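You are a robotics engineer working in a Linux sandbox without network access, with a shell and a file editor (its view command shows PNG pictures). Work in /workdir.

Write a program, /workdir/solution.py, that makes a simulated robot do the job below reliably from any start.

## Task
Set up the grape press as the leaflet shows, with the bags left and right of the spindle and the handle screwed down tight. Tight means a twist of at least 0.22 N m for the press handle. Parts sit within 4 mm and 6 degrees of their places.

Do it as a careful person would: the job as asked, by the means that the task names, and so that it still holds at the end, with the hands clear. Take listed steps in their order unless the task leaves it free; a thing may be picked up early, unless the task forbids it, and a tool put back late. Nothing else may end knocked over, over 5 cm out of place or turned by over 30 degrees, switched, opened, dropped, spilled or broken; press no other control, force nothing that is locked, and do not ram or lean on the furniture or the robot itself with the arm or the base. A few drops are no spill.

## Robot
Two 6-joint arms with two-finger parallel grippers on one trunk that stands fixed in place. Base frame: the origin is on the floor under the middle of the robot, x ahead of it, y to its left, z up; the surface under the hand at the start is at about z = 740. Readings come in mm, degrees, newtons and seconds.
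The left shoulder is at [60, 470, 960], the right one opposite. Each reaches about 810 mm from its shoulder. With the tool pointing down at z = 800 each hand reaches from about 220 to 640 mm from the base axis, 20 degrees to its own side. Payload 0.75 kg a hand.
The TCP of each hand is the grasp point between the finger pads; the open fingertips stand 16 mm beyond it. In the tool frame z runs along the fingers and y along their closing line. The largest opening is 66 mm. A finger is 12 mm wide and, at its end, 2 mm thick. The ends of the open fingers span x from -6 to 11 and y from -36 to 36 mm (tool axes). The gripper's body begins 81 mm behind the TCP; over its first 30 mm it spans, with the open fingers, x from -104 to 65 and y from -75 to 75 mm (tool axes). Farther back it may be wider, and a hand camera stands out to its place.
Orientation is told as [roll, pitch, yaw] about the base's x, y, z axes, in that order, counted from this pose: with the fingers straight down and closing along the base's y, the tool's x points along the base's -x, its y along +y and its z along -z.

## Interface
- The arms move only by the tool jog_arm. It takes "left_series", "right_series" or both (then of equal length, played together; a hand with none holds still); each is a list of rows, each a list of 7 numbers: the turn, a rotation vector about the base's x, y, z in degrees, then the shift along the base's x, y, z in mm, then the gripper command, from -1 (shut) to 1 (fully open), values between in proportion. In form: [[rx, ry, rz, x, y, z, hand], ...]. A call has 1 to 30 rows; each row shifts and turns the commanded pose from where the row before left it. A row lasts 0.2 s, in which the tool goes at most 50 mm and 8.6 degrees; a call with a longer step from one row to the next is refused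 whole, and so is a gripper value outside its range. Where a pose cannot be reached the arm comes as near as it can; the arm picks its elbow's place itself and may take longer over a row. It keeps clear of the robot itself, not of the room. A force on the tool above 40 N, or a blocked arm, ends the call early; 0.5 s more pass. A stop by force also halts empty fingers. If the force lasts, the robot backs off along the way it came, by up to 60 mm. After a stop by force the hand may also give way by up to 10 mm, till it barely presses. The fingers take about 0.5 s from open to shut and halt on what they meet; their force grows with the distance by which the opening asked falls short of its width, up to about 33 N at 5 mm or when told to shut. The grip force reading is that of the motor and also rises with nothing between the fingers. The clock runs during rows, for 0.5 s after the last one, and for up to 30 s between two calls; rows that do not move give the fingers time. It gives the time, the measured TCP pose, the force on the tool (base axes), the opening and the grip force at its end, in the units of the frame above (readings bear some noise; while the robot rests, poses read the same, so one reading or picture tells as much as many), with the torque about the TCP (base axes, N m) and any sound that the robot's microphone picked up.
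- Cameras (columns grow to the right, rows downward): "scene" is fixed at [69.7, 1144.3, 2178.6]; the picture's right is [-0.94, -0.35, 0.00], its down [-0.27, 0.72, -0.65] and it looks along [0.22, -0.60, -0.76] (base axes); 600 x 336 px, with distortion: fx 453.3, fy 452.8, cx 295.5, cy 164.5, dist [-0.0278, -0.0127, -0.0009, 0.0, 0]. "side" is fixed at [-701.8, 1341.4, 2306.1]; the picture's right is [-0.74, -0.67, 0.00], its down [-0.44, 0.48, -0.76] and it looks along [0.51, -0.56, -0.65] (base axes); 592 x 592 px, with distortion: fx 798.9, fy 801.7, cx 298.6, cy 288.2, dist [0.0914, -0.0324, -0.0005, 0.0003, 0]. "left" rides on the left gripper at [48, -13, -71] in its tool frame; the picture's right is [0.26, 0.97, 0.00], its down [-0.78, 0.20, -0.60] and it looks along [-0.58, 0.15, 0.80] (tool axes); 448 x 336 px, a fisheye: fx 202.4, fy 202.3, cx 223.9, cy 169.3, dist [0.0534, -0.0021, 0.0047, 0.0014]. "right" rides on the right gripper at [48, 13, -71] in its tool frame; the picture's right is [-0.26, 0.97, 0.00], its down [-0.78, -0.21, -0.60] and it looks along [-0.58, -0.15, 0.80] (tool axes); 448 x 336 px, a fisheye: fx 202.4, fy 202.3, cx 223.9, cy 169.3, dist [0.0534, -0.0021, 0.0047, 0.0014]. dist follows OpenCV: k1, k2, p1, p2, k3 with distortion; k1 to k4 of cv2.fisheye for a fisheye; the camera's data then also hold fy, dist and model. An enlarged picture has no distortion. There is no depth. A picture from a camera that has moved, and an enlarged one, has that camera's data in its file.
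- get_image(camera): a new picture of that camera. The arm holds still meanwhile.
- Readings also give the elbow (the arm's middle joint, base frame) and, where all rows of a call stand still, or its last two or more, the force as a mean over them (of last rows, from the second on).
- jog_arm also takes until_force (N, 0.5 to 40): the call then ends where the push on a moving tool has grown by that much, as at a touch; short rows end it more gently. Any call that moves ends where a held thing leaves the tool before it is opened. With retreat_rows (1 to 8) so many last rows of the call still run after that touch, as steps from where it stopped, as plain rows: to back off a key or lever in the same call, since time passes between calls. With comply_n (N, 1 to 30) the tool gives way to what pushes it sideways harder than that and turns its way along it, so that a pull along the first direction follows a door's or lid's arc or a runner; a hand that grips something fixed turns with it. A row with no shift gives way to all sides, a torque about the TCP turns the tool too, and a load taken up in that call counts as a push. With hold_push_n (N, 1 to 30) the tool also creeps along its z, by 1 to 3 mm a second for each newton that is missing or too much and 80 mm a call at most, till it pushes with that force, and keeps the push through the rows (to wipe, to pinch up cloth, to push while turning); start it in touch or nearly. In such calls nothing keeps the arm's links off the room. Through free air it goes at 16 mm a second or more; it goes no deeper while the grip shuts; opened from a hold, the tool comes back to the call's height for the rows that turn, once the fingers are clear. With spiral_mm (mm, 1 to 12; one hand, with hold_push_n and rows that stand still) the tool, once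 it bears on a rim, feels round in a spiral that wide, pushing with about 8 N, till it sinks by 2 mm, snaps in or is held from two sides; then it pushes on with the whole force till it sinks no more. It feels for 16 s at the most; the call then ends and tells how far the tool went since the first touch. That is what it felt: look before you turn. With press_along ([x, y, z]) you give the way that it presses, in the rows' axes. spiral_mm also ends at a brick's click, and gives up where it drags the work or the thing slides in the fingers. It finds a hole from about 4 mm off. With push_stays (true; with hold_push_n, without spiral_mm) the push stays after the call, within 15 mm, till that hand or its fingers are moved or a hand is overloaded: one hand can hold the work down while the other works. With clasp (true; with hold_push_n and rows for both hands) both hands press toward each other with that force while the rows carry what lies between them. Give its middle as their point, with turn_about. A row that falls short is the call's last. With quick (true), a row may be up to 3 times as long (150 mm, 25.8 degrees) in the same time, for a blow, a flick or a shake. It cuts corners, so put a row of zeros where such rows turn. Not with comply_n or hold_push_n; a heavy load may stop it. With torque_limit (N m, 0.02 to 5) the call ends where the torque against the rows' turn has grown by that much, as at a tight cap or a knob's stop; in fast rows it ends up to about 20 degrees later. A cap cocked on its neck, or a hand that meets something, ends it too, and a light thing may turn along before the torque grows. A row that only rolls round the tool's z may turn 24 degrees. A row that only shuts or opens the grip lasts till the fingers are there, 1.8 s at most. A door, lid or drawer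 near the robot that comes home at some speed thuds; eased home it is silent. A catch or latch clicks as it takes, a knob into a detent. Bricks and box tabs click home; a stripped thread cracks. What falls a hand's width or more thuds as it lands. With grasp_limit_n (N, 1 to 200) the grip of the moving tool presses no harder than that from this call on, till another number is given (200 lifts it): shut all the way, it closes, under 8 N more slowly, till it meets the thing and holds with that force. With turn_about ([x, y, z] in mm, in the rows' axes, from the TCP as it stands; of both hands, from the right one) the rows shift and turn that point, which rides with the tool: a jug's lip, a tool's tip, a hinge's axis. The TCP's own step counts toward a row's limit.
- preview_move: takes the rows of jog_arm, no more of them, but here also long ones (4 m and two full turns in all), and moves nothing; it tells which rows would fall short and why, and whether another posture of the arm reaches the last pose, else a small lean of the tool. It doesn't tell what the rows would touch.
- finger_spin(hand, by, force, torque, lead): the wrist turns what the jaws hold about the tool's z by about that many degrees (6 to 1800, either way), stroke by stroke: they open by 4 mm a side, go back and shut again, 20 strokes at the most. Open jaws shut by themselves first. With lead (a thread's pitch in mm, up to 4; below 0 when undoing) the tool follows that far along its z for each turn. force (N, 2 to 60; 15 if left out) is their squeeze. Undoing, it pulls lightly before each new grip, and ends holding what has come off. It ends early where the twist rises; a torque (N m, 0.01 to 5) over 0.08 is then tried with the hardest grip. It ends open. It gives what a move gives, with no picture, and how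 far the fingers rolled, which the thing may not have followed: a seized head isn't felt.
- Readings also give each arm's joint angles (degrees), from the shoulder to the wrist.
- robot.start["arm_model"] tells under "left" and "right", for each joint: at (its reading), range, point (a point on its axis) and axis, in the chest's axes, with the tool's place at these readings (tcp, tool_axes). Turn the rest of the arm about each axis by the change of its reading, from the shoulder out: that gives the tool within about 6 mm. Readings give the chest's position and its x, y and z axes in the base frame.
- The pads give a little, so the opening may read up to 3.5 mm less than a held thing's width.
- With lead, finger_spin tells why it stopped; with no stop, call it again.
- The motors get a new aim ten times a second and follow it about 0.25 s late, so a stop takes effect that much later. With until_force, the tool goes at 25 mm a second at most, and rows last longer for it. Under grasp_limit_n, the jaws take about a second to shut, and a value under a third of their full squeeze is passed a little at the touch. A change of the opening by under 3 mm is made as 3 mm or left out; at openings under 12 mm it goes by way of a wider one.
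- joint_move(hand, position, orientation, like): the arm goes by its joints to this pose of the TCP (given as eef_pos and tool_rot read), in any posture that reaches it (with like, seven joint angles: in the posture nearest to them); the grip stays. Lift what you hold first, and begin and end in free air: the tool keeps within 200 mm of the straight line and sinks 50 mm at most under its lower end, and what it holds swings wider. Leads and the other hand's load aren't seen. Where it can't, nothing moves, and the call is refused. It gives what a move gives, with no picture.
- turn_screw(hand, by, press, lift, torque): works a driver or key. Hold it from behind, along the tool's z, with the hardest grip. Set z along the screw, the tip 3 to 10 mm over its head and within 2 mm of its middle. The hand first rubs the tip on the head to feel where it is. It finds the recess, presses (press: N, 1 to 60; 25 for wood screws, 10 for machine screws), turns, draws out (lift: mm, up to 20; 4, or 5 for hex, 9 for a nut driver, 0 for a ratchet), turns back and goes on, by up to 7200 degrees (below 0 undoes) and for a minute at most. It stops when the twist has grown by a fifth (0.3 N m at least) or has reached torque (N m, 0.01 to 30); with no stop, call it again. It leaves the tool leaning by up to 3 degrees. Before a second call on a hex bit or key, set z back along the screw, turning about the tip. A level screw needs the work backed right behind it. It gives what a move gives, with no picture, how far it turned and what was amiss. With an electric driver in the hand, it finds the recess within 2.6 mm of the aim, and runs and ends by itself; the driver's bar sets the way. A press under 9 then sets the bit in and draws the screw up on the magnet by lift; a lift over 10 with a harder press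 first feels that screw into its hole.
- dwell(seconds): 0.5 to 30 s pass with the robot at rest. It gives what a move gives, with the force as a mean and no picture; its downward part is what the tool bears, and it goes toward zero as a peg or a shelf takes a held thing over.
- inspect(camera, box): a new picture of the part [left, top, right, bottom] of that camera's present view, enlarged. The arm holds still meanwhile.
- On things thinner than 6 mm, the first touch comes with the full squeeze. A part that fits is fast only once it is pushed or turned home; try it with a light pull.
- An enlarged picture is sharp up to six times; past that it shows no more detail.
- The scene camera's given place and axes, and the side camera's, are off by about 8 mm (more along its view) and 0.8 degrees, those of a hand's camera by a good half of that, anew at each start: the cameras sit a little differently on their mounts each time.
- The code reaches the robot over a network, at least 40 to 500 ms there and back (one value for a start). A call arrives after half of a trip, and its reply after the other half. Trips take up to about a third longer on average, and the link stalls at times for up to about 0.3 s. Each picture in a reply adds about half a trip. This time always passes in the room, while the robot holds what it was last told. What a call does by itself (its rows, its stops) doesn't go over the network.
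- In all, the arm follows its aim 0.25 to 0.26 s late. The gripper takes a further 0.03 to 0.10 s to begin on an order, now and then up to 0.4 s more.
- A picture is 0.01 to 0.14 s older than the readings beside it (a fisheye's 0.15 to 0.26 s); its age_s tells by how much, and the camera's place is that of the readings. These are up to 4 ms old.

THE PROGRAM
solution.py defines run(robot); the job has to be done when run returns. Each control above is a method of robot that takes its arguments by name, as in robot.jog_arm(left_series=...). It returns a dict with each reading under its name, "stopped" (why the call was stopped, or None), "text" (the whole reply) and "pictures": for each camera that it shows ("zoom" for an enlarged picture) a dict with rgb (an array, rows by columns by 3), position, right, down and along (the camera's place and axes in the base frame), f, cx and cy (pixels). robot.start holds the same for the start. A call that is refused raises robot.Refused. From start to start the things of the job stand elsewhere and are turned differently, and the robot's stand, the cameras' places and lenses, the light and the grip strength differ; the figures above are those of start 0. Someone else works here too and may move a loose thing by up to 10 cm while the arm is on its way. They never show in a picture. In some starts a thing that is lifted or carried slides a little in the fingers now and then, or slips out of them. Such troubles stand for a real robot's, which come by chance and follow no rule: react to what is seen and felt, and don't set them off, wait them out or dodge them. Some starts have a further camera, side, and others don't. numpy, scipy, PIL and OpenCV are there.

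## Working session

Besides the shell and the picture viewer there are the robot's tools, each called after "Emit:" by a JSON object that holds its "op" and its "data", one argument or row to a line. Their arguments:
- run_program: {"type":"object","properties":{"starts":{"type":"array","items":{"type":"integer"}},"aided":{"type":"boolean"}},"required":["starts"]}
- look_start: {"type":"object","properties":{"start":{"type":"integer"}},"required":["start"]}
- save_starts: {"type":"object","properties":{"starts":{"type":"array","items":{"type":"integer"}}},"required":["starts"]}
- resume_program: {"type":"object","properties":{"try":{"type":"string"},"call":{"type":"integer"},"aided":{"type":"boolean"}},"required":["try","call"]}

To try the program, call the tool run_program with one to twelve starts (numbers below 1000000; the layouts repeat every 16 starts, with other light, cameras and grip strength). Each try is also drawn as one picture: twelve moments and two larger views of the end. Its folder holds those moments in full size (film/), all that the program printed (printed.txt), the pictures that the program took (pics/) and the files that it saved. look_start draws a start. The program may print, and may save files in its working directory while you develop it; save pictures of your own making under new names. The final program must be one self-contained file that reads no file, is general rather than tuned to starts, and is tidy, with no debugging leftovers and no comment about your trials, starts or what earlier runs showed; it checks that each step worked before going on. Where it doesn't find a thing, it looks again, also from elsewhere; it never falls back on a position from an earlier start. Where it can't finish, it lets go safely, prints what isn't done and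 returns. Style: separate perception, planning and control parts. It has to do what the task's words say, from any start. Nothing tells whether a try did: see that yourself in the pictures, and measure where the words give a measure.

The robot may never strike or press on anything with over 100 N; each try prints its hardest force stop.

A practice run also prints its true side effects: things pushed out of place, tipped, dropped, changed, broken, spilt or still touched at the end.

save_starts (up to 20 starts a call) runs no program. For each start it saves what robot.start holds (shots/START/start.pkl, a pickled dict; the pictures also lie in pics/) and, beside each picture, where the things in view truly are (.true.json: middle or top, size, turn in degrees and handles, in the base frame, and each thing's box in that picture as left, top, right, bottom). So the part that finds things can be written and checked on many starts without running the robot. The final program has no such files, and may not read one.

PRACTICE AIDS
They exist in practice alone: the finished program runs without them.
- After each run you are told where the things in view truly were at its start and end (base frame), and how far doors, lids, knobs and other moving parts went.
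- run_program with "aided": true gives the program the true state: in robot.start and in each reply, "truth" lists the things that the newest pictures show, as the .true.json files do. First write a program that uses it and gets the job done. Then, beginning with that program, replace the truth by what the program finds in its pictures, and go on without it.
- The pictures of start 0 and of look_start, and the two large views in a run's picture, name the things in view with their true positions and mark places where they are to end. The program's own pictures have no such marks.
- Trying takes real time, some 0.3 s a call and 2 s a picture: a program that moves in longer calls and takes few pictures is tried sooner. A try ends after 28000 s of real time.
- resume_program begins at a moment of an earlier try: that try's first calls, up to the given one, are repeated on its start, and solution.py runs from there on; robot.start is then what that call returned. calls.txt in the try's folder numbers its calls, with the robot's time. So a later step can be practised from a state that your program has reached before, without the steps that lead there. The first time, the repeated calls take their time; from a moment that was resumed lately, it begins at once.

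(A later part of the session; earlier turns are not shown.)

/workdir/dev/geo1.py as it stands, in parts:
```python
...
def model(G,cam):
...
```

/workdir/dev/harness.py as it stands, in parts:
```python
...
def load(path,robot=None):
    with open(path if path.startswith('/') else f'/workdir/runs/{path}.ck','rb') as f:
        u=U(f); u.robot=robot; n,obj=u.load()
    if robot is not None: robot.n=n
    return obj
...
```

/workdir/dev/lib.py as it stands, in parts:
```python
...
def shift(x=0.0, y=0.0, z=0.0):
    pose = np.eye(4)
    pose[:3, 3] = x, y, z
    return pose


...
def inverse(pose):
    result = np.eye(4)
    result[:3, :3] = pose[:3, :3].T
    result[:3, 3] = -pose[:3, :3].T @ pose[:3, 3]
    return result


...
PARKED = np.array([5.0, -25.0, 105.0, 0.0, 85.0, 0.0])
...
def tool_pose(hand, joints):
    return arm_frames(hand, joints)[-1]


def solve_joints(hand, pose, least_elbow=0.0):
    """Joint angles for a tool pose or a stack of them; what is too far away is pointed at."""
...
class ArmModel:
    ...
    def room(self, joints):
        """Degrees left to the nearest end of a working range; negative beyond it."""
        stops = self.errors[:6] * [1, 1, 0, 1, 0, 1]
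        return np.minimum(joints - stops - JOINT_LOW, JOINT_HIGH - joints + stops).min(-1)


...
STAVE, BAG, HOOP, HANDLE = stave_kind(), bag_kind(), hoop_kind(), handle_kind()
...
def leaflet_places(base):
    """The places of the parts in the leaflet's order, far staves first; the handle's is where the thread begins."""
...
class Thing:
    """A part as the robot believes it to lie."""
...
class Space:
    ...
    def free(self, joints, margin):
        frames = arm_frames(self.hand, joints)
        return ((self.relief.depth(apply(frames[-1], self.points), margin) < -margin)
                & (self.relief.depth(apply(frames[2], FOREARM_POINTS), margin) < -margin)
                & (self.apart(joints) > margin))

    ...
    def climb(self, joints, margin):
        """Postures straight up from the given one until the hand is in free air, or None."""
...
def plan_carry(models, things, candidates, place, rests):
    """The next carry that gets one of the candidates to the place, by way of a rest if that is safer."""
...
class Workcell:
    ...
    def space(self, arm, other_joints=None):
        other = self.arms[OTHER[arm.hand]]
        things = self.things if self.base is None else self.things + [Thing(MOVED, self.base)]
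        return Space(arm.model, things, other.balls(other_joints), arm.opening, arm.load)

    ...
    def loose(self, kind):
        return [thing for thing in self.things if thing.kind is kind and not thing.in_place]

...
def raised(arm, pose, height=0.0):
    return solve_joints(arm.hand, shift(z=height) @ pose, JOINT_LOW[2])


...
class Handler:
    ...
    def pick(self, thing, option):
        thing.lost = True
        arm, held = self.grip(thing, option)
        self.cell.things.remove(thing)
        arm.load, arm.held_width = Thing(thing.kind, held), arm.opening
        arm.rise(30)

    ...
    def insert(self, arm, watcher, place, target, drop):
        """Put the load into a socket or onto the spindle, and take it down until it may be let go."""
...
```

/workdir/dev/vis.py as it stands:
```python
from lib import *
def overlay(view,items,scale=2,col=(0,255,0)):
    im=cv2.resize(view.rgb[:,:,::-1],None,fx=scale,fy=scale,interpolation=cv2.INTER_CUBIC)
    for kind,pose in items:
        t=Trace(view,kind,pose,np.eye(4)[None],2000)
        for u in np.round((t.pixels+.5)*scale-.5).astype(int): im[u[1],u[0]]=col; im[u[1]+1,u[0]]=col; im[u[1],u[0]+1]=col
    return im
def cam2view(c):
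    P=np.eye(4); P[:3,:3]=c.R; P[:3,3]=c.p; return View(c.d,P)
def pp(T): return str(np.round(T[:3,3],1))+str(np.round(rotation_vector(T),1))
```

View /workdir/runs/028_start35/film.png

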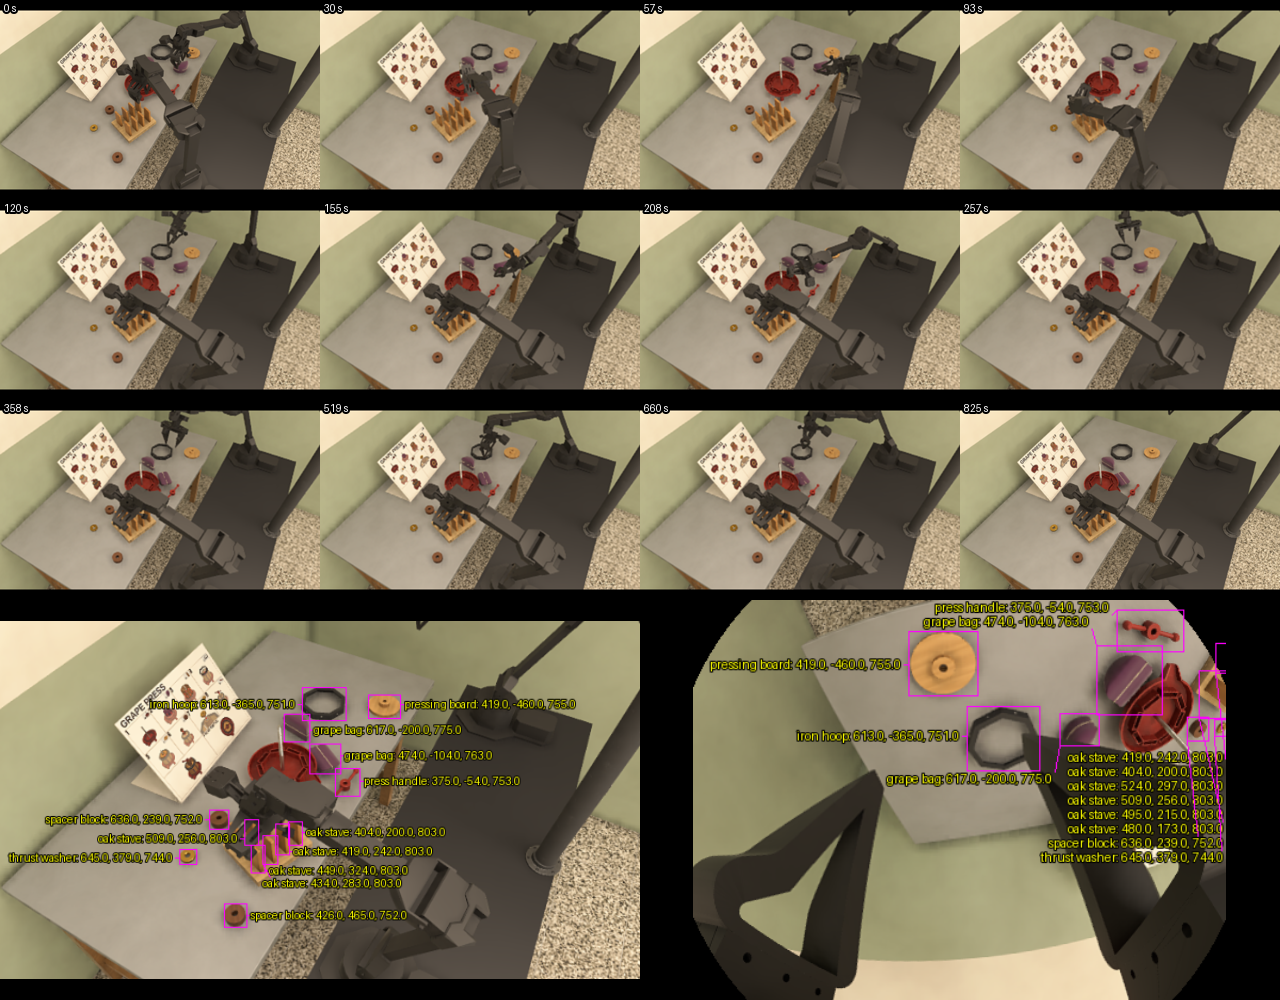

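```bash
cd /workdir; python3 - <<'E'
import sys; sys.path.insert(0,'/workdir/dev')
import harness as H, pickle
from vis import *
np.set_printoptions(suppress=True,linewidth=220,precision=1)
a=H.load('028_start38/done9'); c=a.cell
L=pickle.load(open('runs/028_start38/glides.pk','rb'))
for g in L:
    if 768<g['n']<800: print(g['n'],g['hand'][0],'want',g['want'],'got',g['got'],g['load'])
place=leaflet_places(c.base)[10]
cr=plan_carry(c.models,c.things,c.loose(HOOP),place,lambda:[])
arm=c.arms['right']; c.things.remove(cr.thing); arm.load=Thing(HOOP,inverse(cr.pick.grasp.pose)); arm.opening=12.5
c.arms['left'].readings=PARKED
sp=c.space(arm)
q=[g for g in L if 768<g['n']<800 and g['load']][0]['got']
print(q,arm.model.room(q))
for m in (24,12):
    print('up',sp.climb(q,m))
for h in range(0,200,20):
    j=solve_joints('right',shift(z=h)@tool_pose('right',q),28); print(h,j,arm.model.room(j),sp.free(j,12),sp.free(j,24),(tool_pose('right',j)@arm.load.pose)[:3,3])
tool=cr.drop_off.tool()
for h in range(20,200,20):
    j=raised(arm,tool,h); print(h,j,arm.model.room(j),sp.free(j,12),sp.free(j,24),(tool_pose('right',j)@arm.load.pose)[:3,3])
E
```

```text
770 r want [ 20.7  50.9  75.3 -60.   42.3  97.6] got [ 20.5  51.   74.5 -59.5  42.6  97.3] None
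771 r want [ 20.8  51.   75.  -59.9  42.6  97.5] got [ 20.7  51.   75.3 -60.3  42.3  97.7] None
774 r want [ 20.8  52.2  75.2 -61.3  41.5  99.2] got [ 20.7  52.2  75.3 -61.3  41.3  99.1] None
775 r want [ 20.8  53.   75.  -61.8  41.2  99.9] got [ 20.7  52.9  74.8 -61.4  41.3  99.6] None
777 r want [ 20.7  49.3  75.5 -59.2  42.7  95.4] got [ 20.7  50.   75.6 -59.2  42.3  94.9] hoop
[ 20.7  50.   75.6 -59.2  42.3  94.9] 18.786933911952804
up None
up None
0 [ 20.7  50.   75.6 -59.2  42.3  94.9] 18.78693391195279 False False [ 697.7 -315.4  762.4]
20 [ 20.7  47.7  75.8 -57.2  43.4  92.2] 21.142244657498598 False False [ 697.7 -315.4  782.4]
40 [ 20.7  45.4  75.8 -55.3  44.7  89.5] 23.363654882975712 False False [ 697.7 -315.4  802.4]
60 [ 20.7  43.4  75.5 -53.4  46.1  86.8] 25.444237266257904 False False [ 697.7 -315.4  822.4]
80 [ 20.7  41.4  74.9 -51.5  47.6  84.1] 27.3761591606244 False False [ 697.7 -315.4  842.4]
100 [ 20.7  39.7  74.  -49.7  49.3  81.3] 29.15070922414809 False False [ 697.7 -315.4  862.4]
120 [ 20.7  38.1  72.9 -47.9  51.1  78.6] 30.75821918263387 False False [ 697.7 -315.4  882.4]
140 [ 20.7  36.6  71.4 -46.3  53.1  75.9] 32.187849730716515 False False [ 697.7 -315.4  902.4]
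160 [ 20.7  35.4  69.6 -44.7  55.2  73.3] 33.42718839537756 False False [ 697.7 -315.4  922.4]
180 [ 20.7  34.4  67.5 -43.3  57.4  70.6] 34.46156989917656 False False [ 697.7 -315.4  942.4]
20 [ 48.9  42.5  62.4 -43.3  50.6  69.6] 26.301561406986085 False False [560.2   4.3 896. ]
40 [ 48.9  41.4  60.6 -41.7  52.8  67. ] 27.435877736250095 False False [560.2   4.3 916. ]
60 [ 48.9  40.5  58.4 -40.2  55.2  64.5] 28.343232190782093 False False [560.2   4.3 936. ]
80 [ 48.9  39.8  55.7 -38.8  57.7  61.9] 27.698069700324453 False False [560.2   4.3 956. ]
100 [ 48.9  39.5  52.5 -37.5  60.5  59.4] 24.51379650078036 True False [560.2   4.3 976. ]
120 [ 48.9  39.5  48.7 -36.3  63.6  56.8] 20.7049475262602 True True [560.2   4.3 996. ]
140 [ 48.9  39.9  44.1 -35.2  67.   54.1] 16.074372918609342 True True [ 560.2    4.3 1016. ]
160 [ 48.9  41.   38.2 -34.1  70.9  51.2] 10.226718143744804 True True [ 560.2    4.3 1036. ]
180 [ 48.9  43.3  30.1 -33.2  75.8  47.8] 2.0963184965181405 True True [ 560.2    4.3 1056. ]
```

```bash
cd /workdir; wc -l src/*.py; cat src/10_geometry.py src/20_robot_model.py
```

```text
   203 src/10_geometry.py
   155 src/20_robot_model.py
   206 src/30_parts.py
   221 src/40_perception.py
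   109 src/45_detection.py
   321 src/50_planning.py
   215 src/60_control.py
   177 src/70_workcell.py
   245 src/75_handling.py
    82 src/77_winding.py
   114 src/80_task.py
  2048 total
"""Sets up the grape press: bags, staves, hoop, board, spacers, washer, handle.

Units are millimetres and degrees, poses are 4x4 matrices in the robot's base frame.
The file has five parts: models, perception, planning, control and the task itself.
"""
import functools
import itertools

import cv2
import numpy as np
from scipy.spatial import ConvexHull
from scipy.spatial.transform import Rotation


# ======================================================================================
# Geometry
# ======================================================================================

UP = np.array([0.0, 0.0, 1.0])


def turn(axis, angle):
    """Rotation (or a stack of them) about coordinate axis 0, 1 or 2, as a pose."""
    angle = np.radians(angle)
    i, j = (axis + 1) % 3, (axis + 2) % 3
    pose = np.tile(np.eye(4), np.shape(angle) + (1, 1))
    pose[..., i, i] = pose[..., j, j] = np.cos(angle)
    pose[..., j, i] = np.sin(angle)
    pose[..., i, j] = -np.sin(angle)
    return pose


def shift(x=0.0, y=0.0, z=0.0):
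    pose = np.eye(4)
    pose[:3, 3] = x, y, z
    return pose


def screw(step):
    """Pose from a rotation vector and a shift."""
    pose = shift(*step[3:6])
    pose[:3, :3] = cv2.Rodrigues(np.radians(np.asarray(step[:3], float)))[0]
    return pose


def rotation_vector(matrix):
    return Rotation.from_matrix(matrix[..., :3, :3]).as_rotvec(degrees=True)


def inverse(pose):
    result = np.eye(4)
    result[:3, :3] = pose[:3, :3].T
    result[:3, 3] = -pose[:3, :3].T @ pose[:3, 3]
    return result


def apply(pose, points):
    """Points carried by a pose, or by each of a stack of poses."""
    points = np.asarray(points, float)
    origin = pose[..., :3, 3] if points.ndim == 1 else pose[..., None, :3, 3]
    return points @ np.swapaxes(pose[..., :3, :3], -1, -2) + origin


def unit(vector):
    return vector / (np.linalg.norm(vector, axis=-1, keepdims=True) + 1e-12)


def angle_between(a, b):
    return np.degrees(np.arccos(np.clip(np.sum(unit(a) * unit(b), -1), -1, 1)))


def wrap(angle, period=360.0):
    return (angle + period / 2) % period - period / 2


def heading(vector):
    return np.degrees(np.arctan2(vector[..., 1], vector[..., 0]))


def polar(radius, azimuth, z=0.0):
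    azimuth = np.radians(azimuth)
    return np.stack(np.broadcast_arrays(radius * np.cos(azimuth), radius * np.sin(azimuth), z), -1)


def robust_fit(residuals, start, robust_rows, scale, iterations=3):
    """Gauss-Newton; the first robust_rows residuals lose weight beyond scale."""
    x = np.array(start, float)
    for _ in range(iterations):
        r = residuals(x)
        jacobian = np.array([(residuals(x + 1e-3 * e) - r) / 1e-3 for e in np.eye(len(x))]).T
        weight = np.ones(len(r))
        weight[:robust_rows] = 1 / (1 + (r[:robust_rows] / scale) ** 2)
        normal = jacobian.T @ (jacobian * weight[:, None]) + 1e-9 * np.eye(len(x))
        x -= np.linalg.solve(normal, jacobian.T @ (weight * r))
    return x


class Solid:
    """A convex body, given by its corners."""

    def __init__(self, corners):
        self.corners = np.array(corners, float)
        self.hull = ConvexHull(self.corners)
        self.planes = np.unique(np.round(self.hull.equations, 4), axis=0)
        self.centre = (self.corners.min(0) + self.corners.max(0)) / 2
        self.radius = np.linalg.norm(self.corners - self.centre, axis=1).max()

    def surface(self, spacing):
        """Points about spacing apart that cover the body's faces and include its corners."""
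        points = [self.corners]
        for a, b, c in self.corners[self.hull.simplices]:
            n = int(np.ceil(2 * max(np.linalg.norm([b - a, c - a, c - b], axis=1)) / spacing))
            s, t = np.array([(i, j) for i in range(n + 1) for j in range(n + 1 - i)]).T / n
            points.append(a + np.outer(s, b - a) + np.outer(t, c - a))
        points = np.vstack(points)
        first = np.unique(np.floor(points / spacing), axis=0, return_index=True)[1]
        return points[np.union1d(first, np.arange(len(self.corners)))]

    def clearance(self, points):
        """At least this far the nearest of the points lies outside."""
        return (points @ self.planes[:, :3].T + self.planes[:, 3]).max(1).min()

    def blocks(self, eye, points, grow):
        """Which of the points this body, grown on all sides, hides from the eye."""
        sight = points - eye
        nearest = np.clip(sight @ (self.centre - eye) / (sight ** 2).sum(1), 0, 1)
        hidden = np.linalg.norm(eye + nearest[:, None] * sight - self.centre, axis=1) < self.radius + 2 * abs(grow)
        slope = sight[hidden] @ self.planes[:, :3].T
        slope[np.abs(slope) < 1e-9] = 1e-9
        crossing = (grow - self.planes @ np.append(eye, 1)) / slope
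        enter = np.where(slope < 0, crossing, 0).max(1, initial=0)
        leave = np.where(slope > 0, crossing, 1).min(1, initial=1)
        hidden[hidden] = enter < leave
        return hidden


def box(x, y, z):
    return Solid(list(itertools.product(x, y, z)))


def circle(radius, z=0.0, sides=48):
    return polar(radius, np.arange(sides) * 360 / sides, z)


def octagon(apothem, z=0.0):
    return polar(apothem / np.cos(np.pi / 8), 22.5 + 45 * np.arange(8), z)


def rectangle(half_x, half_y, z=0.0):
    return np.array([[half_x, -half_y, z], [half_x, half_y, z], [-half_x, half_y, z], [-half_x, -half_y, z]], float)


def loft(*outlines):
    return Solid(np.vstack(outlines))


def disc(radius, low, high, bevel):
    return loft(circle(radius - bevel, low), circle(radius, low + bevel),
                circle(radius, high - bevel), circle(radius - bevel, high))


def edge_samples(starts, ends, faces, crease, spacing):
    """Rows of point, direction, the normals of the two faces that meet there, and a crease flag."""
    lengths = np.linalg.norm(ends - starts, axis=1)
    along = np.arange(spacing / 2, lengths.sum(), spacing)
    index = np.searchsorted(np.cumsum(lengths), along)
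    direction = unit(ends - starts)[index]
    points = ends[index] - direction * (np.cumsum(lengths)[index] - along)[:, None]
    return np.c_[points, direction, faces[index].reshape(-1, 6), crease[index]]


def solid_edges(solid, spacing, creases=True):
    """Edges of a body. Gentle ones count only where they form its outline."""
    hull = solid.hull
    facet, corner = np.nonzero(hull.neighbors > np.arange(len(hull.neighbors))[:, None])
    faces = hull.equations[np.c_[facet, hull.neighbors[facet, corner]], :3]
    ends = solid.corners[hull.simplices[facet[:, None], (corner[:, None] + [1, 2]) % 3]]
    bend = angle_between(faces[:, 0], faces[:, 1])
    real = bend > 0.5
    return edge_samples(ends[real, 0], ends[real, 1], faces[real], (bend[real] > 35) & creases, spacing)


def rim_edges(outline, spacing, facing=UP):
    """A closed line drawn on a face, such as the mouth of a bore."""
    count = len(outline)
    return edge_samples(outline, np.roll(outline, -1, 0), np.tile(facing, (count, 2, 1)), np.ones(count), spacing)


def cord_edges(outline, radius, spacing):
    """Lines along a round cord that follows a level outline; two of them form its outline in any view."""
    line = rim_edges(outline, spacing)
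    outward = np.cross(line[:, 3:6], UP)

    def around(angle):
        return np.cos(np.radians(angle)) * outward + np.sin(np.radians(angle)) * UP

    return np.vstack([np.c_[line[:, :3] + radius * around(angle), line[:, 3:6], around(angle - 15), around(angle + 15),
                            np.zeros(len(line))] for angle in range(0, 360, 30)])


def placed_edges(edges, pose):
    vectors = edges[:, 3:12].reshape(-1, 3, 3) @ pose[:3, :3].T
    return np.c_[apply(pose, edges[:, :3]), vectors.reshape(-1, 9), edges[:, 12]]


# ======================================================================================
# Model of the robot
# ======================================================================================

HANDS = ("left", "right")
OTHER = {"left": "right", "right": "left"}
MIRROR = {"left": -1.0, "right": 1.0}
SHOULDER = {"left": np.array([60.0, 470.0, 960.0]), "right": np.array([60.0, -470.0, 960.0])}
UPPER_ARM = np.array([59.55, 0.0, 300.0])
FOREARM = 300.0
HAND_LENGTH = 199.7
MAX_OPENING = 66.0
# Working ranges: short of the stops, of the stretched elbow and of the straight wrist.
JOINT_LOW = np.array([-60.0, -70.0, 28.0, -165.0, 16.0, -168.0])
JOINT_HIGH = np.array([125.0, 69.0, 150.0, 165.0, 120.0, 168.0])
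PARKED = np.array([5.0, -25.0, 105.0, 0.0, 85.0, 0.0])
TOOL_DOWN = np.diag([-1.0, 1.0, -1.0, 1.0])
CAMERA_ON_TOOL = {"left": np.array([48.0, -13.0, -71.0]), "right": np.array([48.0, 13.0, -71.0])}


def arm_frames(hand, joints):
    """Frames after each of the six joints, and the tool's; joints may be a stack."""
    q, mirror = np.asarray(joints, float), MIRROR[hand]
    waist = shift(*SHOULDER[hand]) @ turn(2, mirror * q[..., 0])
    upper = waist @ turn(1, q[..., 1])
    fore = upper @ shift(*UPPER_ARM) @ turn(1, q[..., 2] - 90)
    roll = fore @ shift(FOREARM) @ turn(0, mirror * q[..., 3])
    wrist = roll @ turn(1, q[..., 4])
    flange = wrist @ turn(0, mirror * q[..., 5])
    return waist, upper, fore, roll, wrist, flange, flange @ shift(HAND_LENGTH) @ turn(1, 90)


def tool_pose(hand, joints):
    return arm_frames(hand, joints)[-1]


def solve_joints(hand, pose, least_elbow=0.0):
    """Joint angles for a tool pose or a stack of them; what is too far away is pointed at."""
    mirror = MIRROR[hand]
    wrist = pose[..., :3, 3] - HAND_LENGTH * pose[..., :3, 2] - SHOULDER[hand]
    upper, crank = np.linalg.norm(UPPER_ARM), np.degrees(np.arctan2(UPPER_ARM[0], UPPER_ARM[2]))
    bend = np.arccos(np.clip(((wrist ** 2).sum(-1) - upper ** 2 - FOREARM ** 2) / (2 * upper * FOREARM), -1, 1))
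    bend = np.maximum(bend, np.radians(least_elbow - crank))
    lean = (np.arctan2(np.hypot(wrist[..., 0], wrist[..., 1]), wrist[..., 2])
            - np.arctan2(FOREARM * np.sin(bend), upper + FOREARM * np.cos(bend)))
    waist, shoulder, elbow = heading(wrist), np.degrees(lean) - crank, np.degrees(bend) + crank
    m = turn(1, 90 - shoulder - elbow) @ turn(2, -waist) @ pose @ turn(1, -90)
    roll = np.degrees(np.arctan2(m[..., 1, 0], -m[..., 2, 0]))
    pitch = np.degrees(np.arccos(np.clip(m[..., 0, 0], -1, 1)))
    spin = np.degrees(np.arctan2(m[..., 0, 1], m[..., 0, 2]))
    return np.stack([mirror * waist, shoulder, elbow, mirror * roll, pitch, mirror * spin], -1)


def joint_torques(hand, frames, forces, direction=-UP):
    """Torque on each joint, in N m, of parallel forces given as (last joint that bears it, newtons, place)."""
    torques = []
    for index, (frame, axis) in enumerate(zip(frames, (2, 1, 1, 0, 1, 0))):
        lever = sum(force * (place - frame[..., :3, 3]) for link, force, place in forces if link >= index)
        sense = 1.0 if axis == 1 else MIRROR[hand]
        torques.append(1e-3 * sense * np.sum(frame[..., :3, axis] * np.cross(lever, direction), -1))
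    return np.stack(torques, -1)


def gravity_torques(hand, joints):
    frames = arm_frames(hand, joints)
    _, upper, fore, _, wrist, flange, _ = frames
    return joint_torques(hand, frames, [
        (1, 7.75, apply(upper, 0.72 * UPPER_ARM)), (2, 3.14, apply(fore, [105, 0, 0])), (3, 4.02, apply(fore, [249, 0, 0])),
        (4, 1.13, apply(wrist, [47, 0, 0])), (5, 7.6, apply(flange, [111, 0, 18]))])


class ArmModel:
    """How an arm's true joint angles and its camera differ from what it reports."""
    SAG = np.array([0.0, 0.005, -0.07, -0.03, 0.03, 0.0])  # degrees per N m of its own weight
    # Prior spread of the errors: joint offsets, extra sag, turn and shift of the camera.
    SPREAD = np.r_[1.5, 1.5, 1.5, 3, 3, 3, 0.001, 0.03, 0.05, 0.1, 0.3, 0.1, [0.45] * 3, [5.0] * 3]

    def __init__(self, hand, nominal_mount, errors=np.zeros(18)):
        self.hand, self.nominal_mount, self.errors = hand, nominal_mount, errors
        self.mount = nominal_mount @ screw(errors[12:])

    def misreading(self, joints):
        return self.errors[:6] + (self.SAG + self.errors[6:12]) * gravity_torques(self.hand, joints)

    def true_joints(self, readings):
        return readings + self.misreading(readings)

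    def readings(self, joints):
        return joints - self.misreading(joints - self.errors[:6])

    def camera(self, joints):
        return tool_pose(self.hand, joints) @ self.mount

    def room(self, joints):
        """Degrees left to the nearest end of a working range; negative beyond it."""
        stops = self.errors[:6] * [1, 1, 0, 1, 0, 1]
        return np.minimum(joints - stops - JOINT_LOW, JOINT_HIGH - joints + stops).min(-1)


def finger(side):
    """One finger of the shut gripper in the tool frame."""
    sections = [(16, -4, 7, 0, 2), (-43, -27, 23, 3, 24), (-80, -29, 28, 5, 26)]
    return Solid([(x, side * y, z) for z, x0, x1, y0, y1 in sections for x in (x0, x1) for y in (y0, y1)])


class GripperShape:
    """The hand's solids and surface points in the tool frame."""

    def __init__(self, hand):
        lens = CAMERA_ON_TOOL[hand][1]
        self.fingers = {side: finger(side) for side in (-1, 1)}
        self.lens_block = box((37, 62), (lens - 10, lens + 10), (-94, -69))
        self.body = [box((-40, 28), (-78, 78), (-112, -80)), box((-110, -40), (-21, 21), (-138, -90)),
                     box((-45, 30), (-32, 32), (-225, -112))]
        parts = [(self.fingers[-1].surface(5), -0.5), (self.fingers[1].surface(5), 0.5),
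                 (self.lens_block.surface(6), 0)] + [(solid.surface(11), 0) for solid in self.body]
        self.shut_points = np.vstack([points for points, _ in parts])
        self.travel = np.vstack([np.tile([0, share, 0], (len(points), 1)) for points, share in parts])
        self.sparse = np.unique(np.floor(self.shut_points / 18), axis=0, return_index=True)[1]

    def points(self, opening):
        return self.shut_points + opening * self.travel

    def swept(self, narrow, wide):
        """The hand's points at the wide opening, and its fingertips' at the narrow one."""
        return np.vstack([self.points(wide), self.points(narrow)[self.shut_points[:, 2] > 0]])

    def solids(self, pose, opening):
        placed = [(solid, pose @ shift(y=side * opening / 2)) for side, solid in self.fingers.items()]
        return placed + [(solid, pose) for solid in self.body]


GRIPPER = {hand: GripperShape(hand) for hand in HANDS}
FOREARM_SOLID = box((-30, FOREARM + 25), (-32, 32), (-28, 28))
FOREARM_POINTS = FOREARM_SOLID.surface(28)
UPPER_ARM_SOLID = box((-30, 90), (-35, 35), (-30, 330))
# Balls (x, y, z, radius) that cover the hand, in the tool frame.
HAND_BALLS = np.array([[0, 22, -15, 40], [0, -22, -15, 40], [0, 45, -75, 52], [0, -45, -75, 52], [45, 0, -82, 35],
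                       [-75, 0, -114, 48], [-8, 0, -135, 55], [-8, 0, -195, 55]], float)


def arm_solids(hand, joints, opening):
    _, upper, fore, _, _, _, tool = arm_frames(hand, joints)
    return [(UPPER_ARM_SOLID, upper), (FOREARM_SOLID, fore)] + GRIPPER[hand].solids(tool, opening)


def arm_balls(hand, joints, load=np.empty((0, 4))):
    """Centres and radii of balls that cover an arm; load adds balls that ride with the tool."""
    _, upper, fore, _, _, _, tool = arm_frames(hand, joints)
    riding = np.vstack([HAND_BALLS, load])
    centres = [apply(upper, np.outer([0.5, 0.75, 1], UPPER_ARM)),
               apply(fore, np.outer([0.2, 0.4, 0.6, 0.8], [FOREARM, 0, 0])), apply(tool, riding[:, :3])]
    return np.concatenate(centres, -2), np.r_[[60] * 3, [52] * 4, riding[:, 3]]
```

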